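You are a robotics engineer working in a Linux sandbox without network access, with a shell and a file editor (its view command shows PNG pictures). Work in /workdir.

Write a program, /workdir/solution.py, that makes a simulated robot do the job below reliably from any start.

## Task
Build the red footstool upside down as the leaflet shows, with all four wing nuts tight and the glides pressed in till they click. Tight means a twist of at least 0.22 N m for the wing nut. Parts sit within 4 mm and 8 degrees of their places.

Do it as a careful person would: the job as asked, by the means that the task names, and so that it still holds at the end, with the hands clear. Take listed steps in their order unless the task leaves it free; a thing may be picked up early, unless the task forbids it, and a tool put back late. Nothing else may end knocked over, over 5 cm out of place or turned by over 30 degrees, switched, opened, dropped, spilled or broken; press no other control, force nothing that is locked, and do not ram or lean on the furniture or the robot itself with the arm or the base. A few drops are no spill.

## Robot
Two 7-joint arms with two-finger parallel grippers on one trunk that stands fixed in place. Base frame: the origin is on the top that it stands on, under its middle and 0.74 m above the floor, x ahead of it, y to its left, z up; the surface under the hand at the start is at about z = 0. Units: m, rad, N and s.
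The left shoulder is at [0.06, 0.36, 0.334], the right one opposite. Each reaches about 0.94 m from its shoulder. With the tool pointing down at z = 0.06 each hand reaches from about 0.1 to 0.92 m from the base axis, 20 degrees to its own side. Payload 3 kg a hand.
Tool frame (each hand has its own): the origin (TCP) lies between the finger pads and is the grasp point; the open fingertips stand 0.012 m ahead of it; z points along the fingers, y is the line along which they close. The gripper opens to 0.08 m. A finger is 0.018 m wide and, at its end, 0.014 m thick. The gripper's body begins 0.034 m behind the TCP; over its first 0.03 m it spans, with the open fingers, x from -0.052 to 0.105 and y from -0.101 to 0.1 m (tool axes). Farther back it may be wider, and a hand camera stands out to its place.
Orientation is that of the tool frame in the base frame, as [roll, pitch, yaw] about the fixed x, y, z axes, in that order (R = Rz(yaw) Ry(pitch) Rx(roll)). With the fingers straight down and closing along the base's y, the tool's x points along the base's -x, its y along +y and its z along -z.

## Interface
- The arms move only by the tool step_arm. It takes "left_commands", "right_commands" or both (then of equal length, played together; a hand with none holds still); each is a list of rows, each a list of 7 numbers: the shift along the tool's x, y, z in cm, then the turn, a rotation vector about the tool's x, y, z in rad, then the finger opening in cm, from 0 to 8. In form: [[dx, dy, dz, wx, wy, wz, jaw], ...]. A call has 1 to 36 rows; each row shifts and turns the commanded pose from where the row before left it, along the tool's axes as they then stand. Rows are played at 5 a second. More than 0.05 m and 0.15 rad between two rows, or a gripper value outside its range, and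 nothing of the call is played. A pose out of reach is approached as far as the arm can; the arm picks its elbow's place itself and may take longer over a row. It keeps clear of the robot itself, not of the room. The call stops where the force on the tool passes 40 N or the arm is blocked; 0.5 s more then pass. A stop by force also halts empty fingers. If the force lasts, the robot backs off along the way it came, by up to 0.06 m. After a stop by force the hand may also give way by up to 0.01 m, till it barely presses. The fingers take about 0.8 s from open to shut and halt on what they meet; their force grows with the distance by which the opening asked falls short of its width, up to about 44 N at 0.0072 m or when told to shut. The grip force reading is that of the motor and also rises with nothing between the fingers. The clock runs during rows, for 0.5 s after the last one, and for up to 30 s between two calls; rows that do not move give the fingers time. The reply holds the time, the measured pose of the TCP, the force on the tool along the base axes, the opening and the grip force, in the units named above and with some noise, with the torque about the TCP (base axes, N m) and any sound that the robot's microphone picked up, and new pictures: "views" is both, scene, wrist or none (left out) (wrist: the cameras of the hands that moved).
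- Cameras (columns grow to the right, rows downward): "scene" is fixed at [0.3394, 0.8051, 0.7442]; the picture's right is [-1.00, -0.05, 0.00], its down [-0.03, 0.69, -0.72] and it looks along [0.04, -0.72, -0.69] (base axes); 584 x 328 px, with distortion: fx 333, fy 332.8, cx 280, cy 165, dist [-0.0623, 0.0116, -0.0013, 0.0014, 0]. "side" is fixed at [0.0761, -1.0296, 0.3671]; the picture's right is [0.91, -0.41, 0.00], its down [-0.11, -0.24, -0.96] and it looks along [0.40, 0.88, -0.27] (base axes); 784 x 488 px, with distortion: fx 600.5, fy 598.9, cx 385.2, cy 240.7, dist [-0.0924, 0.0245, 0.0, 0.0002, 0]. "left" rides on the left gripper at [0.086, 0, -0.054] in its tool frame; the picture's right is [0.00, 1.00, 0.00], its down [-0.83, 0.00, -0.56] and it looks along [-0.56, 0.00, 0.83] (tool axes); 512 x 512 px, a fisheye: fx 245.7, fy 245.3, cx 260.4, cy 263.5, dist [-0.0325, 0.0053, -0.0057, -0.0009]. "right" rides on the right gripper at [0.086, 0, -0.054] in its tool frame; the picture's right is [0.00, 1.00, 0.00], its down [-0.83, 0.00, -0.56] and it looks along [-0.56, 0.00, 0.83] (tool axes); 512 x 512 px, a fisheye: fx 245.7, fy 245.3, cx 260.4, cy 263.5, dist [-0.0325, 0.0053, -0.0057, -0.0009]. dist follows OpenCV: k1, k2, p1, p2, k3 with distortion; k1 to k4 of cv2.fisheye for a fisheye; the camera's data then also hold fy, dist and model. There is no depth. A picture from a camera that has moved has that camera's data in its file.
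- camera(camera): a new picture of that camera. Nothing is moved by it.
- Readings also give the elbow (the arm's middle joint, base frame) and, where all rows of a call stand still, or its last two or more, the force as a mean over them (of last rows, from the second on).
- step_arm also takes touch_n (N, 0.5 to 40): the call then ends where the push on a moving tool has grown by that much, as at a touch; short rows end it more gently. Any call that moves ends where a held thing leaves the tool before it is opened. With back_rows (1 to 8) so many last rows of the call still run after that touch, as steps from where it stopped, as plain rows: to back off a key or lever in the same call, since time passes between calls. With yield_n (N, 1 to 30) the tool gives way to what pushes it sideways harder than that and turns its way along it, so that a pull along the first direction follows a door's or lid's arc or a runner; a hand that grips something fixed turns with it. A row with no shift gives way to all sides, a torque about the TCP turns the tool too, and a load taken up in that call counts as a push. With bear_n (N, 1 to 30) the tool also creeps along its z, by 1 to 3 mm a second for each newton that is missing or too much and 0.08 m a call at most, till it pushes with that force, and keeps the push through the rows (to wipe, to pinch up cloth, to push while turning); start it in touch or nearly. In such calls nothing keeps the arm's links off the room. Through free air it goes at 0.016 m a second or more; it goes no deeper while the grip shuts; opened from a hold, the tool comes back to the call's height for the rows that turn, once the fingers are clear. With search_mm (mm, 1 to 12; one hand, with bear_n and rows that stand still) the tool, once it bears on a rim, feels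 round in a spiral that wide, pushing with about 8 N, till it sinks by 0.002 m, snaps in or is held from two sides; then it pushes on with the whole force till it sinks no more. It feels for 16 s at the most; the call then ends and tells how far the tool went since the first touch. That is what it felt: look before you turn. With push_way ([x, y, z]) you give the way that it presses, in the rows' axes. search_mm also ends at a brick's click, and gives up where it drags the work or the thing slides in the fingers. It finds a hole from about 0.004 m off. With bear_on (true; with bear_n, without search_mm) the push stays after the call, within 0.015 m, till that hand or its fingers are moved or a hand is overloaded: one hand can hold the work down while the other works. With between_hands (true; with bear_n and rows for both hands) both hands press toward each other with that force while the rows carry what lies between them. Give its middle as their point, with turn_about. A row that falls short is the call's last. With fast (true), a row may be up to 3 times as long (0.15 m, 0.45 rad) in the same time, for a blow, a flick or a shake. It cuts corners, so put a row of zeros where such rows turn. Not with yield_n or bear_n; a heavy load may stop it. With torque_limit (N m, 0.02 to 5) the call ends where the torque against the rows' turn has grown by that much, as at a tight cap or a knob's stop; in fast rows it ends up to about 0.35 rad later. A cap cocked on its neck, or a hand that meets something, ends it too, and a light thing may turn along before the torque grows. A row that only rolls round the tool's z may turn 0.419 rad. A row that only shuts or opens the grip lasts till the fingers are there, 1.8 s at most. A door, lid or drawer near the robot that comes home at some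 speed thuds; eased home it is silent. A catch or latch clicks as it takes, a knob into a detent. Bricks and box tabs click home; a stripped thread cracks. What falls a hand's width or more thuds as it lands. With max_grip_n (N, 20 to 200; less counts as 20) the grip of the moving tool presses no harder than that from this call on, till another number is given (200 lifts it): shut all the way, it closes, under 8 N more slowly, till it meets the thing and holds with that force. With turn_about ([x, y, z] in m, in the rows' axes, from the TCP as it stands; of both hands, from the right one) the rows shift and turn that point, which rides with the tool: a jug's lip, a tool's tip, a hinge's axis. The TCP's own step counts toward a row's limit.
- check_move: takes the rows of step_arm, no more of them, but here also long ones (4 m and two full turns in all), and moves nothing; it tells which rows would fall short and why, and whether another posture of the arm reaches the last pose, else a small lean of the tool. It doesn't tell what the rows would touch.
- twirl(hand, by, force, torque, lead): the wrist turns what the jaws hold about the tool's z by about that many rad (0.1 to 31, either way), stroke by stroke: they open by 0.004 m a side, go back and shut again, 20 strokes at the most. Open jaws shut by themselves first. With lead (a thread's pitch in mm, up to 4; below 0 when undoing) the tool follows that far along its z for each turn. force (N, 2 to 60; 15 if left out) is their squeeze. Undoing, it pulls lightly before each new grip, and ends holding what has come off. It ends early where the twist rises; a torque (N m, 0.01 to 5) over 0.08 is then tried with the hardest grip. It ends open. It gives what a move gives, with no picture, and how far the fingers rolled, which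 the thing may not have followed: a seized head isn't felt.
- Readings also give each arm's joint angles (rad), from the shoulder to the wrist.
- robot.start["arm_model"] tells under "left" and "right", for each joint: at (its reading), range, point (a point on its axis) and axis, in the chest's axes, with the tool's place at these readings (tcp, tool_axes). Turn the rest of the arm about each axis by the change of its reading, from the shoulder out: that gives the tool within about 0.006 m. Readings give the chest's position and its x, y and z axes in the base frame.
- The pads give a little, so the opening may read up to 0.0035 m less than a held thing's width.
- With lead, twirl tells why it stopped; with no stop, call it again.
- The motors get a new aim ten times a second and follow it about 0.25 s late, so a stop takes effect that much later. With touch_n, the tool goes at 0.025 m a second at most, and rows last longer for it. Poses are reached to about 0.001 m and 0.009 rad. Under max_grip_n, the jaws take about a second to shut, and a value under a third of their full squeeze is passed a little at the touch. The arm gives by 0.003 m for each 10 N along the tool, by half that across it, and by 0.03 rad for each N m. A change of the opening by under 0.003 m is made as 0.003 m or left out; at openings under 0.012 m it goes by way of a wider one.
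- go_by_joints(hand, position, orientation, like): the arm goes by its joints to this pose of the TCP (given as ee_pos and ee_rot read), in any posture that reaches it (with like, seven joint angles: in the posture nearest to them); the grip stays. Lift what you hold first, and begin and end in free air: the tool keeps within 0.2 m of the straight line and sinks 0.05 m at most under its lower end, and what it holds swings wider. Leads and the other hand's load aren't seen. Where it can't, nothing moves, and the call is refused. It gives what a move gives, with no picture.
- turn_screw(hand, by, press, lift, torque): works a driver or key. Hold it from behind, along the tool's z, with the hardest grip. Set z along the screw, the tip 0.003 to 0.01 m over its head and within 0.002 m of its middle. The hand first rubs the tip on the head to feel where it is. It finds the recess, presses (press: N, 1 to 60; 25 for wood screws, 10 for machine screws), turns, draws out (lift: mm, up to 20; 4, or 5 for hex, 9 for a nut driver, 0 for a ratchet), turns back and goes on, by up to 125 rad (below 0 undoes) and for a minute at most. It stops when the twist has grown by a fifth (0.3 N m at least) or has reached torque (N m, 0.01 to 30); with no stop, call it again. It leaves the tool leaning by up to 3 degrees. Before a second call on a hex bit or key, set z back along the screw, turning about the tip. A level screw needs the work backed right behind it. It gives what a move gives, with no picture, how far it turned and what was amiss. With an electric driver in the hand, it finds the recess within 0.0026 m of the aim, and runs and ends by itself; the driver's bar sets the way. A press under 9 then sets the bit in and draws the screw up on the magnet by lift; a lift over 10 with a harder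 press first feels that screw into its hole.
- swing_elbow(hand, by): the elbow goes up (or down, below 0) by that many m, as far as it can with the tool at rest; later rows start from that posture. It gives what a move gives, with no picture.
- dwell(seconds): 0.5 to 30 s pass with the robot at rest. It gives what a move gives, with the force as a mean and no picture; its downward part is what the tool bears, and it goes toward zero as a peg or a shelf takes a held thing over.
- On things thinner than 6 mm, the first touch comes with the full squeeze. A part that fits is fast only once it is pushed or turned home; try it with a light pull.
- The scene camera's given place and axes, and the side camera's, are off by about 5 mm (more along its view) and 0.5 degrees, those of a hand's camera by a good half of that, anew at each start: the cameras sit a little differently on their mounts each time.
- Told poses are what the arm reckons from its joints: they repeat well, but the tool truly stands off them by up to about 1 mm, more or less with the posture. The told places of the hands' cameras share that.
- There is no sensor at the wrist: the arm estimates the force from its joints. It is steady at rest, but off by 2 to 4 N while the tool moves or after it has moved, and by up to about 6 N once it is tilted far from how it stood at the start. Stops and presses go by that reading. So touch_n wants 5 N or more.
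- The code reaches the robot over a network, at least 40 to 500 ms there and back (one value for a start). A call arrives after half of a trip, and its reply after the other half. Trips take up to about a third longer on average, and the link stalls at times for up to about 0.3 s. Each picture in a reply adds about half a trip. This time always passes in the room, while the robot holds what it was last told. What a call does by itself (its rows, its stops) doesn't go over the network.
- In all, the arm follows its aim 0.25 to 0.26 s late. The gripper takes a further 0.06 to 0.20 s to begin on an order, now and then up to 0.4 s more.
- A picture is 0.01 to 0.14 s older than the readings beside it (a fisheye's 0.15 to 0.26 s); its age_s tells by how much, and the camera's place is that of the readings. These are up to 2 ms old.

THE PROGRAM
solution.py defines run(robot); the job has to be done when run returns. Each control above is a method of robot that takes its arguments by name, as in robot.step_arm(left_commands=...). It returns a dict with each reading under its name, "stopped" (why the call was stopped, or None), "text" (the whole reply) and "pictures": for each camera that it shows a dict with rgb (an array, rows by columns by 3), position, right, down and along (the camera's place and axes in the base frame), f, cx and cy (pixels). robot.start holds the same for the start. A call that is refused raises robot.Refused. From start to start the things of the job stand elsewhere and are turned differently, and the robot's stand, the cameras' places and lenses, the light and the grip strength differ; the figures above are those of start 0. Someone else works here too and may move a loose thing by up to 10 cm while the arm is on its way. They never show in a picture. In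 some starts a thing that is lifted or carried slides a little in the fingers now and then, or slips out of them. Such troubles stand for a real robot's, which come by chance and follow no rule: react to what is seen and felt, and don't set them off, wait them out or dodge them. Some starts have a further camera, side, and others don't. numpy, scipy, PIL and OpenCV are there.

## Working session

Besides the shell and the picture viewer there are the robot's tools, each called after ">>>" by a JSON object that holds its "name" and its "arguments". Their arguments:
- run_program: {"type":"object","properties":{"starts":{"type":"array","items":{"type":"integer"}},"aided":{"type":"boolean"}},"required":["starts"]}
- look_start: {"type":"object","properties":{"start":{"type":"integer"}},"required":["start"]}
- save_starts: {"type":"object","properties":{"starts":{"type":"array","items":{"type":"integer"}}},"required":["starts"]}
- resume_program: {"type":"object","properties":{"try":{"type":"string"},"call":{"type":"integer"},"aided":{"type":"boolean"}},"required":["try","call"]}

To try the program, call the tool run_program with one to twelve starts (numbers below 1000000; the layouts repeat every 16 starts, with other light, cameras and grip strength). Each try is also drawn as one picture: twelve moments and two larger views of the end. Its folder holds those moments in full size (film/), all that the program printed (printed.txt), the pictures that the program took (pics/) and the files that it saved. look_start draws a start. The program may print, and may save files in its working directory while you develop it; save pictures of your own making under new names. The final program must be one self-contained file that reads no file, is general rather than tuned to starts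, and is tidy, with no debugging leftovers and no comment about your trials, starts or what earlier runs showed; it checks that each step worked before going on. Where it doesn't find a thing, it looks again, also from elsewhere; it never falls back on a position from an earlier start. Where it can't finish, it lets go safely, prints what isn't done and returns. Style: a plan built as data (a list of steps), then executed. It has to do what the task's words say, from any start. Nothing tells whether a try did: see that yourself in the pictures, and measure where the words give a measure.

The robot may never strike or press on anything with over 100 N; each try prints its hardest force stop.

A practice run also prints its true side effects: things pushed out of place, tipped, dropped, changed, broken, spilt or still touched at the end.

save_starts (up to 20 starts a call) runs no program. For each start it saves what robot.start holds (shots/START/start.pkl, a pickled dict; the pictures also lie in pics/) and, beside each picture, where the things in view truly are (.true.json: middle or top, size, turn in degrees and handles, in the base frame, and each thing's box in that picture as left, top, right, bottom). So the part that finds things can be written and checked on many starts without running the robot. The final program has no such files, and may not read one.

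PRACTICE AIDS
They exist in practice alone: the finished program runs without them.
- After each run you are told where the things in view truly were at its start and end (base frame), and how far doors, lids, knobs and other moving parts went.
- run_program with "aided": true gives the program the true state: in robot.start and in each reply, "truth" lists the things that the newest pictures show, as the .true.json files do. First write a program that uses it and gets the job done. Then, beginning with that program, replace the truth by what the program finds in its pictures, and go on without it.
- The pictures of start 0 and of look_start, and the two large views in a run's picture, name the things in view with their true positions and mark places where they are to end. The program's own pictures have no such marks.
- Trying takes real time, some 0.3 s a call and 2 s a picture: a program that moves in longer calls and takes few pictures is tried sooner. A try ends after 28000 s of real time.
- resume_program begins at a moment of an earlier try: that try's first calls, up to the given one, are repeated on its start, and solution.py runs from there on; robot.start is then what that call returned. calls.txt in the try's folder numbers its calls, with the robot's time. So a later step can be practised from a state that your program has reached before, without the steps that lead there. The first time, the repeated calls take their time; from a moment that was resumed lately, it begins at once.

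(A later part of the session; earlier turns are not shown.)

```bash
cd /workdir && cat src/00_head.py src/10_kin.py src/20_shapes.py src/25_parts.py
```

```text
"""Builds the red footstool upside down, as its leaflet shows."""
import copy
import itertools
import re
from dataclasses import dataclass, field
from typing import NamedTuple

import cv2
import numpy as np
from scipy import ndimage
from scipy.spatial import cKDTree
from scipy.spatial.transform import Rotation

cv2.setNumThreads(1)
X, Y, Z = np.eye(3)
MM, DEG = 0.001, np.pi / 180
HANDS = ('left', 'right')


# ---------------------------------------------------------------- poses (4 x 4 matrices)

def pose(place=(0, 0, 0), turn=(0, 0, 0)):
    """The pose with this place and this rotation vector."""
    T = np.eye(4)
    T[:3, :3] = cv2.Rodrigues(np.array(turn, float))[0]
    T[:3, 3] = place
    return T


def turned(axis, angle):
    return pose(turn=axis * angle)


def raised(T, height):
    return pose(Z * height) @ T


def inv(T):
    out = np.zeros_like(T)
    out[..., :3, :3] = np.swapaxes(T[..., :3, :3], -1, -2)
    out[..., :3, 3] = -np.einsum('...ji,...j->...i', T[..., :3, :3], T[..., :3, 3])
    out[..., 3, 3] = 1
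    return out


def apply(T, points):
    return np.asarray(points) @ np.swapaxes(T[..., :3, :3], -1, -2) + (T[:3, 3] if T.ndim == 2 else T[..., None, :3, 3])


def rotvec(R):
    return Rotation.from_matrix(R[..., :3, :3]).as_rotvec()


def norm(v):
    return np.sqrt(np.einsum('...i,...i', v, v))


def unit(v):
    return v / np.maximum(norm(v), 1e-12)[..., None]


def gap(A, B):
    """Distance and angle between two poses."""
    return norm(A[:3, 3] - B[:3, 3]), norm(rotvec(inv(A) @ B))


def between(A, B, share):
    """The pose at this share of the straight way from A to B."""
    T = A @ pose(turn=rotvec(inv(A) @ B) * share)
    T[:3, 3] = A[:3, 3] + share * (B[:3, 3] - A[:3, 3])
    return T


def yaw_of(T):
    return np.arctan2(T[1, 0], T[0, 0])


def wrap(angle, period=2 * np.pi):
    return (angle + period / 2) % period - period / 2


def hand_down(place, yaw=0.0, pitch=0.0):
    """A tool pose with the fingers down; pitch lifts the camera, and at yaw 0 the camera is on the robot's side."""
    return pose(place, Z * yaw) @ turned(Y, np.pi) @ turned(Y, pitch)


# ---------------------------------------------------------------- the arms' kinematics

UPPER, FORE, KINK, WRIST, FLANGE = 0.316, 0.384, 0.0825, 0.088, 0.207
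LINKS = [pose((a, 0, 0), X * alpha * np.pi / 2) @ pose((0, 0, d)) for a, d, alpha in
         [(0, 0, 0), (0, 0, -1), (0, UPPER, 1), (KINK, 0, 1), (-KINK, FORE, -1), (0, 0, 1), (WRIST, 0, 1)]]
ARM_BALLS = [  # link, centre in its frame, radius
    (0, (0, -0.07, 0), 0.06), (0, (0, 0, -0.07), 0.06), (1, (0, 0, 0.07), 0.06), (1, (0, 0, 0), 0.06),
    (1, (0, -0.07, 0.02), 0.06), (1, (0, -0.13, 0), 0.06), (1, (0, -0.19, 0), 0.06), (2, (0, 0, -0.07), 0.06),
    (2, (0.04, 0.03, -0.03), 0.06), (2, (0.0825, 0.055, 0), 0.057), (3, (0, 0, 0), 0.057), (3, (0, 0, 0.055), 0.057),
    (3, (-0.05, 0.04, 0.03), 0.06), (3, (-0.0825, 0.09, 0), 0.06), (4, (0, 0, -0.23), 0.058),
    (4, (0, 0.04, -0.18), 0.05), (4, (0, 0.075, -0.13), 0.04), (4, (0, 0.085, -0.07), 0.04),
    (4, (0, 0.08, 0), 0.052), (4, (0, 0.03, 0), 0.052), (5, (0, 0, 0.005), 0.05), (5, (0.045, 0, 0), 0.05),
    (5, (0.088, 0.035, 0), 0.048), (5, (0.088, -0.015, 0), 0.048), (6, (0, 0, 0.07), 0.047),
    (6, (0.045, 0.045, 0.082), 0.028)]
BALL_LINK, BALL_CENTRE, BALL_RADIUS = (np.array(column) for column in zip(*ARM_BALLS))


def spin(angles):
    """Poses turned about z by these angles."""
    T = np.zeros(np.shape(angles) + (4, 4))
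    T[..., 0, 0] = T[..., 1, 1] = np.cos(angles)
    T[..., 1, 0] = np.sin(angles)
    T[..., 0, 1] = -T[..., 1, 0]
    T[..., 2, 2] = T[..., 3, 3] = 1
    return T


class Chain:
    """One arm's joints, in the angles that the robot reads."""

    def __init__(self, start, hand):
        model, side = start['arm_model'][hand], 1 if hand == 'right' else -1
        self.low, self.high = np.array(model['range']).T
        self.shoulder = np.array(start['chest position']) + model['point'][0]
        self.sign = np.array([side, 1, side, -1, side, -1, side])
        self.zero = np.array([0, 0, 0, 0, 0, np.pi, side * np.pi / 4])
        self.tool = pose((0, 0, FLANGE), -Z * (np.pi + side * np.pi / 4))

    def frames(self, q):
        """The frames of the seven links and of the tool, for any array of postures."""
        turns, T, out = spin(q * self.sign + self.zero), pose(self.shoulder), []
        for k in range(7):
            T = T @ LINKS[k] @ turns[..., k, :, :]
            out.append(T)
        return np.stack(out + [T @ self.tool], -3)

    def balls(self, frames):
        links = frames[..., BALL_LINK, :, :]
        return np.einsum('...ij,...j->...i', links[..., :3, :3], BALL_CENTRE) + links[..., :3, 3]

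    def apart(self, a, b):
        """How far the links stand apart in two postures."""
        return norm(self.balls(self.frames(a)) - self.balls(self.frames(b)))[..., BALL_LINK > 1].max()

    def slack(self, q):
        """How far postures stay inside the joints' ranges."""
        return np.minimum(q - self.low, self.high - q).min(-1)

    def postures(self, T, count=72):
        """The postures that reach a tool pose, sampled along the last joint."""
        q7 = np.linspace(self.low[6], self.high[6], count) * self.sign[6] + self.zero[6]
        sixth = T @ inv(self.tool) @ spin(-q7) @ inv(LINKS[6])
        v = np.einsum('nji,nj->ni', sixth[:, :3, :3], self.shoulder - sixth[:, :3, 3])
        a, b = np.hypot(UPPER, KINK), np.hypot(FORE, KINK)
        with np.errstate(invalid='ignore'):
            q4 = np.arccos((a * a + b * b - norm(v) ** 2) / (2 * a * b)) - np.arctan(KINK / UPPER) \
                - np.arctan(KINK / FORE) - np.pi
            u = inv(LINKS[2] @ LINKS[3] @ spin(q4) @ LINKS[4])[:, :3, 3]
            spread = np.arcsin(u[:, 2] / np.hypot(v[:, 0], v[:, 1]))
        out = []
        for q6 in (spread, np.pi - spread) - np.arctan2(v[:, 1], v[:, 0]):
            w = np.einsum('nij,nj->ni', (LINKS[5] @ spin(q6))[:, :3, :3], v)
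            q5 = np.arctan2(u[:, 1], u[:, 0]) - np.arctan2(w[:, 1], w[:, 0])
            R = sixth @ inv(LINKS[3] @ spin(q4) @ LINKS[4] @ spin(q5) @ LINKS[5] @ spin(q6))
            for s in (1, -1):
                out.append(np.stack([np.arctan2(s * R[:, 1, 2], s * R[:, 0, 2]), s * np.arccos(R[:, 2, 2].clip(-1, 1)),
                                     np.arctan2(s * R[:, 2, 1], -s * R[:, 2, 0]), q4, q5, q6, q7], 1))
        middle = (self.low + self.high) / 2
        q = middle + wrap((np.concatenate(out) - self.zero) * self.sign - middle)
        return q[self.slack(q) > 0]

    def follow(self, q, poses):
        """The postures through which the arm follows these tool poses, and by how much it misses them."""
        q, out, miss = np.array(q, float), [], 0
        for T in poses:
            for _ in range(3):
                F = self.frames(q)
                axes, tool = F[..., :7, :3, 2] * self.sign[:, None], F[..., 7, :, :]
                J = np.concatenate([np.cross(axes, tool[..., None, :3, 3] - F[..., :7, :3, 3]), axes * 0.3], -1)
                error = np.concatenate([T[:3, 3] - tool[..., :3, 3], rotvec(T @ inv(tool)) * 0.3], -1)
                step = J @ np.linalg.solve(np.swapaxes(J, -1, -2) @ J + 1e-5 * np.eye(6), error[..., None])
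                q = q + step[..., 0].clip(-0.3, 0.3)
            out.append(q)
            miss = np.maximum(miss, norm(error))
        return np.stack(out, -2), miss


# ---------------------------------------------------------------- shapes

class Solids:
    """A union of boxes and cylinders, each given as (pose, half sizes, is a cylinder along its z)."""

    def __init__(self, pieces):
        self.pieces = list(pieces)
        self.frames = np.array([p[0] for p in self.pieces]).reshape(-1, 4, 4)
        self.half = np.array([p[1] for p in self.pieces]).reshape(-1, 3)
        self.round = np.array([p[2] for p in self.pieces], bool)
        self.into = inv(self.frames)
        signs = np.array(list(itertools.product((-1, 1), repeat=3)))
        self.corners = apply(self.frames, signs * self.half[:, None]).reshape(-1, 3)

    def __add__(self, other):
        return Solids(self.pieces + other.pieces)

    def moved(self, T):
        return Solids((T @ frame, half, is_round) for frame, half, is_round in self.pieces)

    def distance(self, points):
        """The signed distance of points from the union."""
        local = np.abs(apply(self.into, points))
        over = local - self.half[:, None]
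        over[self.round, :, 0] = np.hypot(local[self.round, :, 0], local[self.round, :, 1]) - self.half[self.round, :1]
        over[self.round, :, 1] = -1
        return (norm(np.maximum(over, 0)) + np.minimum(over.max(-1), 0)).min(0)

    def nearest(self, points):
        """The distance of the nearest of these points, if it is within 4 cm."""
        points = points[((points > self.corners.min(0) - 0.04) & (points < self.corners.max(0) + 0.04)).all(1)]
        if len(points) > 400:
            rough = self.distance(points[::7])
            centres = points[::7][np.argsort(rough)[:12]]
            points = points[cKDTree(centres).query(points, distance_upper_bound=0.02)[0] < 1]
        return self.distance(points).min() if len(points) else 0.04

    def hides(self, points, eye, grow=-0.0003):
        """Which points lie behind the union, seen from the eye."""
        start = apply(self.into, points)
        way, half = apply(self.into, eye[None]) - start + 1e-12, self.half[:, None] + grow
        a, b = (-half - start) / way, (half - start) / way
        enter, leave = np.minimum(a, b).max(-1), np.maximum(a, b).min(-1)
        s, w = start[self.round, :, :2], way[self.round, :, :2]
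        ww = (w * w).sum(-1)
        middle = -(s * w).sum(-1) / ww
        reach = middle ** 2 - ((s * s).sum(-1) - half[self.round, :, 0] ** 2) / ww
        reach = np.sign(reach) * np.sqrt(np.abs(reach))
        enter[self.round] = np.maximum(enter[self.round], middle - reach)
        leave[self.round] = np.minimum(leave[self.round], middle + reach)
        return ((enter < leave) & (leave > 0) & (enter < 1)).any(0)

    def surface(self, step):
        """Points on the union's surface, at most this far apart, and their normals."""
        points, normals = [], []
        for frame, half, is_round in self.pieces:
            line = [np.linspace(-h, h, int(np.ceil(2 * h / step)) + 1) for h in half]
            faces = [(k, s) for k in ((2,) if is_round else (0, 1, 2)) for s in (-1, 1)]
            for k, s in faces:
                p = np.stack(np.meshgrid(*line[:k], [s * half[k]], *line[k + 1:]), -1).reshape(-1, 3)
                p = p[norm(p[:, :2]) < half[0]] if is_round else p
                points.append(apply(frame, p))
                normals.append(np.tile(s * frame[:3, k], (len(p), 1)))
            if is_round:
                out = np.repeat(ring(max(8, int(2 * np.pi * half[0] / step) + 1)), len(line[2]), 0)
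                points.append(apply(frame, out * half[0] + np.resize(line[2], len(out))[:, None] * Z))
                normals.append(out @ frame[:3, :3].T)
        points, normals = np.concatenate(points), np.concatenate(normals)
        outside = self.distance(points + normals * 1e-4) > 0
        return points[outside], normals[outside]


def ring(count):
    angles = np.arange(count) * 2 * np.pi / count
    return np.stack([np.cos(angles), np.sin(angles), 0 * angles], 1)


def box(x, y, z, frame=np.eye(4)):
    """A box from its spans in mm; a single number stands for a width about the middle."""
    spans = np.array([s if np.ndim(s) else (-s / 2, s / 2) for s in (x, y, z)]) * MM
    return frame @ pose(spans.mean(1)), np.abs(spans[:, 1] - spans[:, 0]) / 2, False


def rod(diameter, z, frame=np.eye(4)):
    return box(diameter, diameter, z, frame)[:2] + (True,)


def at(x=0.0, y=0.0, z=0.0):
    return pose(np.array([x, y, z]) * MM)


class Edge(NamedTuple):
    """A sample of an edge: the normals of the faces that meet there, the way out, and the colour on its inner side."""
    point: np.ndarray
    way: np.ndarray
    face: np.ndarray
    flank: np.ndarray
    out: np.ndarray
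    colour: str = 'own'


class Girth(NamedTuple):
    """A sample of a round stretch, whose outline depends on where it is seen from."""
    point: np.ndarray
    axis: np.ndarray
    radius: float
    slope: float
    colour: str


def line(a, b, face, flank, step=4.0, least=2):
    """Samples along an edge given in mm."""
    a, b = np.array(a, float), np.array(b, float)
    count = max(least, round(norm(b - a) / step))
    return [Edge((a + (b - a) * (k + 1) / (count + 1)) * MM, unit(b - a), face, flank, face + flank) for k in range(count)]


def outline(corners, z, face=Z, step=4.0, least=2, closed=True):
    """The edges round a level face, its corners given anticlockwise."""
    corners = [np.array([*c, z], float) for c in corners]
    return [e for a, b in zip(corners, corners[1:] + corners[:closed])
            for e in line(a, b, face, unit(np.cross(b - a, Z)), step, least)]


def uprights(corners, low, high, which=range(4)):
    """The upright edges of a prism at these of its corners."""
    corners = np.array([(*c, 0) for c in corners], float)
    flanks = unit(np.cross(np.roll(corners, -1, 0) - corners, Z))
    return [e for k in which for e in line(corners[k] + low * Z, corners[k] + high * Z, flanks[k - 1], flanks[k])]


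def rectangle(width, depth, x=0.0, y=0.0):
    return [(x + i * width / 2, y + j * depth / 2) for i, j in ((1, 1), (-1, 1), (-1, -1), (1, -1))]


def circle(diameter, z, face=Z, x=0.0, y=0.0, count=16):
    return [Edge((out * diameter / 2 + (x, y, z)) * MM, np.cross(Z, out), face, out, face + out) for out in ring(count)]


def marking(edges, colour, side=1):
    """These edges as the rim of a hole or a patch of this colour in their first face."""
    return [e._replace(flank=e.face, out=side * e.flank, colour=colour) for e in edges]


def carried(edges, T):
    return [Edge(apply(T, e.point), *(T[:3, :3] @ v for v in e[1:5]), e.colour) for e in edges]


def turning(start, end, frame=np.eye(4), step=4.0, colour='own'):
    """Samples of a cone along the frame's z, from one (height, diameter) in mm to another."""
    (z0, d0), (z1, d1), count = start, end, max(1, round((end[0] - start[0]) / step))
    return [Girth(apply(frame, Z * (z0 + s * (z1 - z0)) * MM), frame[:3, 2], (d0 + s * (d1 - d0)) * MM / 2,
                  (d1 - d0) / (z1 - z0) / 2, colour) for s in (np.arange(count) + 0.5) / count]


def chamfered(diameter, z, slopes, colour, count):
    """A round edge between two faces whose normals rise by these angles."""
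    out = []
    for way in ring(count):
        face, flank = (way * np.cos(a * DEG) + Z * np.sin(a * DEG) for a in slopes)
        out.append(Edge((way * diameter / 2 + Z * z) * MM, np.cross(Z, way), face, flank, face + flank, colour))
    return out


class Shape:
    """A kind of thing: its solids for collisions, and its edges and round stretches for the cameras."""

    def __init__(self, name, colour, pieces, edges=(), girths=(), step=0.004):
        self.name, self.colour, self.solids = name, colour, Solids(pieces)
        self.edges, self.girths = Edge(*map(np.array, zip(*edges))) if edges else None, None
        if girths:
            self.girths = Girth(*map(np.array, zip(*girths)))
        self.cloud, self.normals = self.solids.surface(step)
        self.middle = (self.cloud.min(0) + self.cloud.max(0)) / 2
        self.radius = norm(self.cloud - self.middle).max()

    def lines(self, eye):
        """The edges that face the eye: points, directions, ways out, whether on the outline, and inner colours."""
        e, g = self.edges, self.girths
        facing = np.stack([(unit(eye - e.point) * n).sum(1) for n in (e.face, e.flank)])
        rim = facing.min(0) < 0
        colour = np.where(rim | (e.colour != 'own'), e.colour, 'any')
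        parts = [[a[facing.max(0) > 0.08] for a in (e.point, e.way, e.out, rim, colour)]]
        if g is not None:
            above = ((eye - g.point) * g.axis).sum(1)
            aside = eye - g.point - above[:, None] * g.axis
            cos = ((g.radius + g.slope * above) / np.maximum(norm(aside), 1e-9)).clip(-1, 1)[:, None]
            for side in (-1, 1):
                out = unit(aside) * cos + side * np.cross(g.axis, unit(aside)) * np.sqrt(1 - cos ** 2)
                columns = g.point + out * g.radius[:, None], unit(g.axis + out * g.slope[:, None]), out, above < 9, g.colour
                parts.append([a[np.abs(cos[:, 0]) < 0.9] for a in columns])
        return [np.concatenate(column) for column in zip(*parts)]


class Assembly:
    """Several bodies as one shape for the cameras, in the frame of the first."""

    def __init__(self, bodies):
        self.members = [(body.shape, inv(bodies[0].T) @ body.T) for body in bodies]
        self.middle = bodies[0].shape.middle
        self.solids = Solids(piece for shape, T in self.members for piece in shape.solids.moved(T).pieces)

    def lines(self, eye):
        parts = []
        for shape, T in self.members:
            point, way, out, rim, colour = shape.lines(apply(inv(T), eye))
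            parts.append([apply(T, point), way @ T[:3, :3].T, out @ T[:3, :3].T, rim, np.where(colour == 'own', shape.colour, colour)])
        return [np.concatenate(column) for column in zip(*parts)]


@dataclass(eq=False)
class Body:
    shape: Shape
    T: np.ndarray
    score: float = 0.0

    @property
    def middle(self):
        return apply(self.T, self.shape.middle)


def hand_solids(opening, shut=None):
    """The gripper with its camera, in the tool frame; with shut, also what the fingers sweep as they close that far."""
    inner, outer = (opening if shut is None else shut) / MM / 2, opening / MM / 2
    camera = at(91, 0, -63) @ turned(Y, -34 * DEG)
    pieces = [box(47, 206, (-108, -34)), box(64, 120, (-108, -62)), box((-53, -20), 30, (-78, -41)),
              box(28, 28, 25, camera), box(60, 12, 10, at(55, 0, -82) @ turned(Y, -22 * DEG)), rod(90, (-160, -104))]
    for s in (-1, 1):
        pieces += [box(18, (s * inner, s * (outer + 14.5)), (-2, 12)),
                   box(20, (s * inner, s * (outer + 20)), (-15, -2)),
                   box(22, (s * inner, s * (outer + 27)), (-36, -15))]
    return Solids(pieces)


# ---------------------------------------------------------------- the parts (mm, z up from the foot, as they are built in)

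FELT, FELT_X, FELT_Y, FELT_RIM = 67.2, 275.0, 205.0, 67.4
CORD, CORD_X, CORD_Y, CORD_Z = 8.0, 140.65, 105.7, 65.0
SOCKET_X, SOCKET_Y, SOCKET = 110.0, 75.0, 21.7
STUD, STUD_X, STUD_Y, LOW_STUD, HIGH_STUD = 5.2, 58.0, 40.0, 126.0, 138.0
TENON, TENON_TOP, BLOCK, BLOCK_TOP, LEG_TOP = 20.0, 13.5, 44.0, 62.5, 178.0
SLOT, SLOT_FOOT, SLOT_DEPTH = 9.5, 21.0, 8.0
SHAFT_LOW, SHAFT_HIGH, BEAD, BORE = 28.5, 21.5, 24.3, 5.5
RAIL, RAIL_TOP, TONGUE, TONGUE_FOOT, TONGUE_LENGTH = 16.0, 47.6, 7.4, 10.0, 6.7
NOTCH, NOTCH_FOOT = 26.6, 35.3
CLEAT, CLEAT_TOP, CLEAT_HOLE = 24.0, 11.8, 7.4
HUB_LOW, HUB_HIGH, HUB_TOP, NUT_HOLE, WING, WINGS = 14.0, 12.0, 11.0, 6.0, 3.5, 35.0
STEM, STEM_TOP, CAP, CAP_TOP, SOLE, GLIDE_TOP = 4.0, 11.1, 23.6, 19.2, 17.6, 21.8
PLATE_SIDE, PLATE_TOP, PLATE_PITCH, PLATE_HOLE = 149.5, 20.5, 39.0, 22.8
BAR_LENGTH, BAR_WIDTH, BAR_TOP, BAR_PITCH = 200.0, 36.0, 18.0, 53.5
CORNERS = list(itertools.product((1, -1), repeat=2))
STUDS = [(STUD_X, 0, LOW_STUD), (-STUD_X, 0, LOW_STUD), (0, STUD_Y, HIGH_STUD), (0, -STUD_Y, HIGH_STUD)]


def make_top():
    edges = [e for e in marking(outline(rectangle(FELT_X, FELT_Y), FELT_RIM, step=8), 'red', -1)
             if abs(e.point[0]) < 0.125 or abs(e.point[1]) < 0.09]
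    for i, j in CORNERS:
        edges += marking(outline(rectangle(SOCKET, SOCKET, i * SOCKET_X, j * SOCKET_Y), FELT, step=3), 'wood')
    pieces, girths = [box(286, 216, (0, FELT))], []
    for x, y, z in STUDS:
        pieces.append(rod(STUD, (FELT, z), at(x, y)))
        girths += turning((FELT + 4, STUD), (z - 2, STUD), at(x, y), colour='any')
    for s in (-1, 1):
        for frame, end in ((at(s * CORD_X, 0, CORD_Z) @ turned(X, np.pi / 2), CORD_Y),
                           (at(0, s * CORD_Y, CORD_Z) @ turned(Y, np.pi / 2), CORD_X)):
            girths += turning((15 - end, CORD), (end - 15, CORD), frame, step=8)
    return Shape('top', 'red', pieces, edges, girths)


def make_leg():
    b, s, d = BLOCK / 2, SLOT / 2, BLOCK / 2 - SLOT_DEPTH
    slotted = [(b, b), (s, b), (s, d), (-s, d), (-s, b), (-b, b), (-b, -b), (b, -b), (b, -s), (d, -s), (d, s), (b, s)]
    edges = outline(rectangle(TENON, TENON), 0, -Z) + outline(slotted, BLOCK_TOP) + outline(rectangle(BLOCK, BLOCK), TENON_TOP, -Z)
    edges += uprights(rectangle(TENON, TENON), 0, TENON_TOP) + uprights(rectangle(BLOCK, BLOCK), TENON_TOP, BLOCK_TOP)
    for side, (face, across) in itertools.product((-1, 1), ((X, Y), (Y, X))):
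        foot = face * b + across * side * s
        edges += marking(line(foot + Z * SLOT_FOOT, foot + Z * BLOCK_TOP, face, across * side), 'dark')
    edges += circle(BEAD, LEG_TOP) + marking(circle(BORE, LEG_TOP, count=10), 'dark')
    tall = (TENON_TOP, BLOCK_TOP)
    pieces = [box(TENON, TENON, (0, TENON_TOP)), box((-b, d), (-b, d), tall), box(BLOCK, BLOCK, (TENON_TOP, SLOT_FOOT)),
              box((s, b), (s, b), tall), box((-b, -s), (d, b), tall), box((d, b), (-b, -s), tall),
              rod(SHAFT_LOW, (BLOCK_TOP, 100)), rod(SHAFT_LOW * 0.6 + SHAFT_HIGH * 0.4, (100, 135)), rod(BEAD, (135, LEG_TOP))]
    return Shape('leg', 'wood', pieces, edges, turning((85, SHAFT_LOW), (165, SHAFT_HIGH)))


def make_rail(name, length, notch):
    end, n = length / 2 - TONGUE_LENGTH, notch / 2
    edges = outline(rectangle(2 * end, RAIL), 0, -Z) + uprights(rectangle(2 * end, RAIL), 0, RAIL_TOP)
    pieces = [box(2 * end, RAIL, (0, NOTCH_FOOT))]
    for half in (np.eye(4), turned(Z, np.pi)):
        rim = [(n, -RAIL / 2), (end, -RAIL / 2), (end, -TONGUE / 2), (length / 2, -TONGUE / 2)]
        rim += [(x, -y) for x, y in rim[::-1]]
        part = [e for e in outline(rim, RAIL_TOP) if notch or e.point[0] > 1e-6] + uprights(rim, TONGUE_FOOT, RAIL_TOP, (3, 4))
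        part += [e for e in outline(rectangle(length, TONGUE), TONGUE_FOOT, -Z) if e.point[0] > end * MM]
        if notch:
            part += uprights(rim, NOTCH_FOOT, RAIL_TOP, (0, 7)) + line((-n, RAIL / 2, NOTCH_FOOT), (n, RAIL / 2, NOTCH_FOOT), Z, Y)
        edges += carried(part, half)
        pieces += [box((n, end), RAIL, (0, RAIL_TOP), half), box((end, length / 2), TONGUE, (TONGUE_FOOT, RAIL_TOP), half)]
    return Shape(name, 'wood', pieces, edges)


def make_board(name, length, width, height, holes):
    corners = rectangle(length, width)
    edges = outline(corners, height, step=6) + outline(corners, 0, -Z, step=6) + uprights(corners, 0, height)
    return Shape(name, 'wood', [box(length, width, (0, height))], edges + marking(holes, 'dark'))


def make_cleat(name, length, pitch):
    holes = [e for x in (-pitch, pitch) for z, face in ((CLEAT_TOP, Z), (0, -Z)) for e in circle(CLEAT_HOLE, z, face, x, count=12)]
    return make_board(name, length, CLEAT, CLEAT_TOP, holes)


def make_nut():
    upright = at(0, 0, 0) @ turned(X, np.pi / 2)
    edges = circle(HUB_LOW, 0, -Z, count=12) + circle(HUB_HIGH, HUB_TOP, count=12) + marking(circle(NUT_HOLE, HUB_TOP, count=10), 'dark')
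    pieces = [rod((HUB_LOW + HUB_HIGH) / 2, (0, HUB_TOP))]
    wing = [(6.5, 3), (14, 8), (17.5, 14.5), (16.5, 19.5), (13, 21), (9.5, 19), (5.5, 11)]
    for half in (np.eye(4), turned(Z, np.pi)):
        for s in (-1, 1):
            edges += carried(outline(wing, s * WING / 2, s * Z, step=3, least=1, closed=False), half @ upright)
        pieces += [box(16, WING, 9.5, half @ at(10.5, 0, 12.5) @ turned(Y, -55 * DEG))]
    return Shape('wing nut', 'brass', pieces, edges, turning((0, HUB_LOW), (HUB_TOP, HUB_HIGH), step=3), step=0.002)


def make_glide():
    edges = chamfered(CAP, STEM_TOP, (-90, 0), 'pale', 28) + chamfered(CAP, CAP_TOP, (0, 48), 'pale', 28) \
        + chamfered(SOLE, GLIDE_TOP, (48, 90), 'any', 20)
    pieces = [rod(STEM, (0, STEM_TOP)), rod(CAP, (STEM_TOP, CAP_TOP)), rod(SOLE, (STEM_TOP, GLIDE_TOP))]
    girths = turning((2, STEM), (STEM_TOP, STEM), step=2.5, colour='any') + turning((STEM_TOP, CAP), (CAP_TOP, CAP), step=2.5, colour='pale')
    return Shape('glide', 'white', pieces, edges, girths, step=0.002)


def make_leaflet():
    slope = turned(Y, -60 * DEG)
    pieces = [box((0, 305), 420, (-3, 0), slope), box((0, 268), 420, (0, 3), at(195) @ turned(Y, -99 * DEG))]
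    return Shape('leaflet', 'white', pieces, carried(outline(rectangle(305, 420, 152.5), 0, step=12), slope), step=0.008)


LEAFLET = make_leaflet()
TOP, LEG, NUT, GLIDE = make_top(), make_leg(), make_nut(), make_glide()
LONG_RAIL, NOTCHED_RAIL = make_rail('long rail', 187, 0), make_rail('notched rail', 117, NOTCH)
LONG_CLEAT, SHORT_CLEAT = make_cleat('long cleat', 236, STUD_X), make_cleat('short cleat', 166, STUD_Y)
PLATE = make_board('holder plate', PLATE_SIDE, PLATE_SIDE, PLATE_TOP, [
    e for i, j in CORNERS for e in outline(rectangle(PLATE_HOLE, PLATE_HOLE, i * PLATE_PITCH, j * PLATE_PITCH), PLATE_TOP)])
BAR = make_board('holder bar', BAR_LENGTH, BAR_WIDTH, BAR_TOP, [
    e for k in range(4) for e in circle(8, BAR_TOP, Z, (k - 1.5) * BAR_PITCH, count=8)])
```

```bash
cd /workdir && cat src/30_room.py src/50_arm.py
```

```text
# ---------------------------------------------------------------- clearances and paths

BASE_BALLS = np.array([(-0.08, 0, 0.03, 0.09), *((0, 0, z, 0.075) for z in (0.03, 0.07, 0.11, 0.15)), (0, 0, 0.21, 0.06)])
HAND_BALLS = np.array([(0, -0.07, -0.07, 0.05), (0, 0, -0.07, 0.055), (0, 0.07, -0.07, 0.05), (0.085, 0, -0.065, 0.03),
                       (0, -0.04, -0.01, 0.028), (0, 0.04, -0.01, 0.028)])
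FAR = 0.04                              # clearances are told up to here
HAND_MARGIN, LINK_MARGIN = 0.027, 0.02  # the robot keeps that far from itself
WALL = 0.86


class Room:
    """What one arm has to keep clear of, while the other stands still."""

    def __init__(self, arm, other, bodies):
        self.chain, self.barred = arm.chain, arm.barred
        clouds = [apply(b.T, b.shape.cloud) for b in bodies]
        self.bodies, self.clouds = bodies, clouds
        self.lows, self.highs = np.array([c.min(0) for c in clouds]), np.array([c.max(0) for c in clouds])
        self.tree = cKDTree(np.concatenate(clouds), balanced_tree=False)
        frames = other.chain.frames(other.q)
        bases = [BASE_BALLS[:, :3] + a.chain.shoulder * (1, 1, 0) for a in (arm, other)]
        self.balls = np.concatenate(bases + [other.chain.balls(frames), apply(frames[7], HAND_BALLS[:, :3])])
        self.radii = np.concatenate([BASE_BALLS[:, 3], BASE_BALLS[:, 3], BALL_RADIUS, HAND_BALLS[:, 3]])

    def around_tool(self, T, solids, but=(), table=0.0):
        """The clearance of solids that ride on the tool from all things but some, and from the table, eased by table."""
        corners = apply(T, solids.corners)
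        low, high = corners.min(0), corners.max(0)
        least = min(FAR, low[2] + table, WALL - high[0])
        near = np.flatnonzero(((self.lows < high + FAR) & (self.highs > low - FAR)).all(1))
        near = [self.clouds[k] for k in near if self.bodies[k] not in but]
        return min(least, solids.nearest(apply(inv(T), np.concatenate(near)))) if near else least

    def around_arm(self, postures, hand, load=None):
        """The clearance of the links from things, and of the links, the hand and its load from the robot itself."""
        frames = self.chain.frames(postures)
        balls, tools = self.chain.balls(frames), inv(frames[:, 7])
        moving, near_end, far_end = BALL_LINK > 1, BALL_LINK < 2, BALL_LINK > 3
        things = self.tree.query(balls[:, moving], distance_upper_bound=0.07 + FAR)[0]
        things = np.minimum(things, np.minimum(balls[:, moving, 2], WALL - balls[:, moving, 0])) - BALL_RADIUS[moving]
        fixed = np.concatenate([np.broadcast_to(self.balls, (len(balls),) + self.balls.shape), balls[:, near_end]], 1)
        radii = np.concatenate([self.radii, BALL_RADIUS[near_end]])
        far = norm(balls[:, far_end, None] - fixed[:, None]) - BALL_RADIUS[far_end, None] - radii
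        elbow = norm(balls[:, moving & ~far_end, None] - self.balls) - BALL_RADIUS[moving & ~far_end, None] - self.radii
        least = np.minimum(things.min(1), np.minimum(far.min((1, 2)), elbow.min((1, 2))) - LINK_MARGIN).clip(max=FAR)
        local = apply(tools, fixed)
        rows, columns = np.nonzero(norm(local) < 0.32)
        for solids, margin in [(hand, HAND_MARGIN)] + [(load, 0.0)] * bool(load):
            np.minimum.at(least, rows, solids.distance(local[rows, columns]) - radii[columns] - margin)
        return least

    def shaft(self, T, high, solids, but=()):
        """What the tightness of the tool's way straight down by high to T costs; at T itself it may all but touch."""
        least = FAR * (self.around_tool(T, solids, but, 0.008) > 0.0003)
        for height in np.linspace(0.006, high, int(high / 0.02) + 2):
            if least > 0.002:
                least = min(least, self.around_tool(raised(T, height), solids, but, 0.008))
        return 1.5 * max(0, 1 - least / 0.012) ** 2 if least > 0.002 else np.inf

    def posture(self, T, high, hand, near):
        """The cost of the best posture from which the tool goes straight down by high to T, and that posture."""
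        postures = self.chain.postures(T, 48)
        postures = postures[self.chain.slack(postures) > 0.06]
        if not len(postures):
            return np.inf, None
        costs = 0.6 * (1 - self.chain.slack(postures) / 0.5).clip(0) ** 2 + 0.1 * np.abs(postures[:, 2]) + 0.03 * norm(postures - near)
        costs += ramp(postures[:, 3], 2.7, 2.85) * ramp(np.abs(postures[:, 2]), 1.0, 1.5)  # folded and rolled over
        costs += sum(2 * np.exp(-(norm(postures - q) / 0.8) ** 2) for q in self.barred)
        order = np.argsort(costs)
        order = np.concatenate([order[:12:2], order[12::max(1, len(order) // 10)]])
        way, miss = self.chain.follow(postures[order], [raised(T, h) for h in np.linspace(0, high, 5)])
        good = (miss < 0.001) & (self.chain.slack(way).min(1) > 0.05) & (np.abs(np.diff(way, axis=1)).max((1, 2)) < 0.2 + high)
        if not good.any():
            return np.inf, None
        way, costs = way[good], costs[order][good]
        room = self.around_arm(way[:, ::2].reshape(-1, 7), hand).reshape(-1, 3).min(1)
        costs += 1.5 * (1 - room / 0.03).clip(0) ** 2 + 0.6 * (1 - self.chain.slack(way).min(1) / 0.3).clip(0) ** 2
        costs[room < 0.002] = np.inf
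        return costs.min(), way[costs.argmin(), -1]


class Passage:
    """The search for a way by the joints from one posture to another; its margins grow from what the ends allow."""
    MARGINS, GROWTH = np.array([0.015, 0.03]), np.array([0.06, 0.12])  # of the arm and of the tool

    def __init__(self, room, start, goal, hand, load, rng):
        self.room, self.chain, self.hand, self.load, self.rng = room, room.chain, hand, load, rng
        self.ends, self.solids = np.array([start, goal]), hand + load if load else hand
        self.barred = [q for q in room.barred if norm(self.ends - q).min() > 0.3]
        tools = self.chain.frames(self.ends)[:, 7]
        self.corners = apply(tools, self.solids.corners)
        self.margins = np.column_stack([room.around_arm(self.ends, hand, load), [room.around_tool(T, self.solids) for T in tools]])

    def free_share(self, a, b):
        """The share of the way from posture a to b that is free."""
        frames = self.chain.frames(np.linspace(a, b, 9))
        marks = np.concatenate([apply(frames[:, 7], self.solids.corners), frames[:, :7, :3, 3]], 1)
        shares = np.linspace(0, 1, int(norm(np.diff(marks, axis=0)).sum(0).max() / 0.015) + 3)
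        for first in range(1, len(shares), 16):
            postures = a + shares[first:first + 16, None] * (b - a)
            tools = self.chain.frames(postures)[:, 7]
            moved = norm(apply(tools, self.solids.corners)[:, None] - self.corners).max(-1)
            needs = np.minimum((self.margins - 0.002 + moved[..., None] * self.GROWTH).min(1), self.MARGINS)
            arm_room = self.room.around_arm(postures, self.hand, self.load)
            for k, (q, T, need) in enumerate(zip(postures, tools, needs)):
                if arm_room[k] < need[0] or self.room.around_tool(T, self.solids) < need[1] \
                        or any(norm(q - barred) < 0.25 for barred in self.barred):
                    return shares[first + k - 1]
        return 1.0

    def aims(self, trees):
        """Postures to head for: above the two ends and in the open, then at random, by turns near a tree and afar."""
        out = []
        for q, other in (self.ends, self.ends[::-1]):
            T = self.chain.frames(q)[7]
            out_front = (self.chain.shoulder * (1, 0.5, 0) + 0.45 * X - T[:3, 3]) * (1, 1, 0)
            for height, share in itertools.product((0.08, 0.17, 0.28), (0, 0.5)):
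                way = [pose((Z * height + out_front * share) * s) @ T for s in np.linspace(0.2, 1, 5)]
                out.append(self.chain.follow(q, way)[0][-1])
            out += [np.append(aim[:6], other[6]) for aim in out[-4:]]
        yield from sorted(out + [(a + b) / 2 for a, b in zip(out[:6], out[10:16])], key=lambda q: norm(self.ends - q).sum())
        for _ in range(300):
            small = min(trees, key=len)
            yield small[self.rng.integers(len(small))][-1] + self.rng.normal(size=7) * 0.25
            yield self.ends[0] + self.rng.uniform(-0.3, 1.3) * (self.ends[1] - self.ends[0]) + self.rng.normal(size=7) * 0.7

    def grow(self, tree, aim):
        """Extends a tree, a list of paths from its root, towards a posture; gives the new path and whether it got there."""
        path = min(tree, key=lambda p: norm(p[-1] - aim))
        share = self.free_share(path[-1], aim)
        step = (aim - path[-1]) * (1 if share == 1 else 0.8 * share)
        if share == 1 or norm(step) > 0.05:
            tree += [path + [path[-1] + step * s] for s in (0.5, 1)]
            return tree[-1], share == 1
        return None, False

    def shortened(self, path):
        """The path without needless corners, the other way round."""
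        path = [a + s * (b - a) for a, b in zip(path, path[1:]) for s in (0, 1 / 3, 2 / 3)] + path[-1:]
        kept = [len(path) - 1]
        while kept[-1]:
            kept.append(next((k for k in range(kept[-1] - 1) if self.free_share(path[kept[-1]], path[k]) == 1), kept[-1] - 1))
        return [path[k] for k in kept]

    def in_stages(self, a, b):
        """The postures after a that lead to b in moves whose arcs are flat enough for the robot."""
        places = self.chain.frames(np.linspace(a, b, 15))[:, 7, :3, 3]
        if norm(places - np.linspace(places[0], places[-1], 15)).max() < 0.16 and places[:, 2].min() > places[[0, -1], 2].min() - 0.035:
            return [b]
        return self.in_stages(a, (a + b) / 2) + self.in_stages((a + b) / 2, b)

    def search(self):
        """The postures to go through, or None."""
        trees = [[[q]] for q in self.ends]
        if self.free_share(*self.ends) == 1:
            return self.in_stages(*self.ends)
        for aim, side in ((aim, side) for aim in self.aims(trees) for side in (0, 1)):
            one = self.grow(trees[side], aim.clip(self.chain.low + 0.06, self.chain.high - 0.06))[0]
            other, joined = self.grow(trees[1 - side], one[-1]) if one else (None, False)
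            if joined:
                path = self.shortened(self.shortened((one + other[-2::-1])[::1 - 2 * side]))
                return [q for a, b in zip(path, path[1:]) for q in self.in_stages(a, b)]
        return None


# ---------------------------------------------------------------- moving an arm

SPARE, LET_GO = 0.016, 0.008  # how much wider than a part the fingers are when they take it and when they leave it


class Trouble(Exception):
    """Something did not go as planned; the message tells what."""


class Arm:
    """One arm: its readings, what it holds, and its basic moves."""

    def __init__(self, robot, hand):
        self.robot, self.hand, self.chain, self.lens = robot, hand, Chain(robot.start, hand), Lens()
        self.opening, self.held, self.in_hand = 0.08, None, np.eye(4)
        self.barred = []     # postures that it could not get to
        self.clicks = 0      # how many it has heard
        self.note(robot.start)
        self.aim = self.T    # the commanded pose
        self.ceiling = 0.0   # the height from which the tool last came straight down

    def note(self, reply):
        self.q, self.T = np.array(reply[self.hand + '_joint angles']), pose(reply[self.hand + '_ee_pos'])
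        self.T[:3, :3] = Rotation.from_euler('xyz', reply[self.hand + '_ee_rot']).as_matrix()
        self.width, self.torque = reply[self.hand + '_gripper_width'], np.array(reply[self.hand + '_ft_torque'])
        self.clicks += bool(re.search('heard.*(snap|click)', reply.get('text', '')))
        if self.held:
            self.held.T = self.T @ self.in_hand
        return reply

    @property
    def gripper(self):
        return hand_solids(max(self.width, self.opening))

    @property
    def load(self):
        return self.held and self.held.shape.solids.moved(self.in_hand)

    @property
    def solids(self):
        return self.gripper + self.load if self.held else self.gripper

    @property
    def empty(self):
        return self.width < 0.0015

    def check_hold(self):
        if self.held and self.empty:
            raise Trouble(f'the {self.held.shape.name} slipped out of the fingers')

    def play(self, poses, **options):
        """Takes the tool through these poses, a row or more for each; the last reply tells what stopped it."""
        poses = [between(A, B, share) for A, B in zip([self.aim] + poses, poses)
                 for share in np.linspace(0, 1, int(max(np.divide(gap(A, B), (0.045, 0.14)))) + 2)[1:]]
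        for k in range(0, len(poses), 36):
            line = [self.aim] + poses[k:k + 36]
            rows = [[*(step[:3, 3] * 100).tolist(), *rotvec(step).tolist(), self.opening * 100]
                    for step in inv(np.array(line[:-1])) @ line[1:]]
            wanted = {'views': options.get('views', 'none') if k + 36 >= len(poses) else 'none'}
            reply = self.note(self.robot.step_arm(**{self.hand + '_commands': rows, **options, **wanted}))
            self.aim = line[-1]
            if reply['stopped']:
                self.aim = min((between(A, B, s) for A, B in zip(line, line[1:]) for s in np.linspace(0, 1, 11)),
                               key=lambda T: np.dot(gap(T, self.T), (1, 0.05)))
                break
        if np.greater(gap(self.aim, self.T), (0.003, 0.03)).any():
            self.aim = self.T
        self.check_hold()
        return reply

    def move(self, goal, speed=0.1, **options):
        """Takes the tool straight to the goal, easing in and out unless it feels its way."""
        far, angle = gap(self.aim, goal)
        count = int(np.ceil(max(far / speed * 5, angle / 0.085, 1)))
        shares = np.arange(1, count + 1) / count
        shares = shares if 'touch_n' in options else (shares + shares ** 2 * (3 - 2 * shares)) / 2
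        return self.play([between(self.aim, goal, s) for s in shares], **options)

    def reach(self, goal, speed=0.1, **options):
        """A move through free air, which has to arrive."""
        reply = self.move(goal, speed, **options)
        if not reply['stopped'] and np.greater(gap(self.T, goal), (0.0012, 0.01)).any():
            self.aim = self.T
            reply = self.move(goal, speed, **options)
        if reply['stopped'] or np.greater(gap(self.T, goal), (0.004, 0.03)).any():
            raise Trouble(f"the {self.hand} hand {'met something' if reply['stopped'] else 'fell short'}")

    def feel(self, goal):
        """A move close to things, which has to arrive without a touch."""
        self.reach(goal, 0.025, touch_n=10)

    def rise(self):
        if self.ceiling > self.aim[2, 3] + 0.002:
            self.reach(raised(self.aim, self.ceiling - self.aim[2, 3]), 0.08)

    def fingers(self, opening):
        if opening != self.opening:
            self.opening = min(float(opening), 0.08)
            self.play([self.aim])

    def let_go(self):
        self.held = None
        self.fingers(self.width + LET_GO + 0.001)

    def swing(self, q, room):
        """Goes by the joints to a posture, or by rows where the robot won't; tells whether the arm is in that posture."""
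        way = np.linspace(self.q, q, int(np.abs(q - self.q).max() / 0.05) + 2)
        *poses, T = self.chain.frames(way[1:])[:, 7]
        try:
            reply = self.note(self.robot.go_by_joints(hand=self.hand, position=T[:3, 3].tolist(), like=q.tolist(),
                                                      orientation=Rotation.from_matrix(T[:3, :3]).as_euler('xyz').tolist()))
        except self.robot.Refused:
            followed, miss = self.chain.follow(self.q, poses + [T])
            if miss > 0.001 or self.chain.slack(followed).min() < 0.03 or room.around_arm(followed, self.gripper, self.load).min() < -0.002:
                self.barred.append(way[len(way) // 2])
                return False
            reply = self.play(poses + [T])
        arrived = not reply['stopped'] and gap(self.T, T)[0] < 0.01
        self.aim, self.ceiling = T if arrived else self.T, self.T[2, 3]
        self.check_hold()
        if not arrived:
            self.barred.append(q)
            raise Trouble(f'the {self.hand} arm was stopped on its way')
        return self.chain.apart(self.q, q) < 0.03
```

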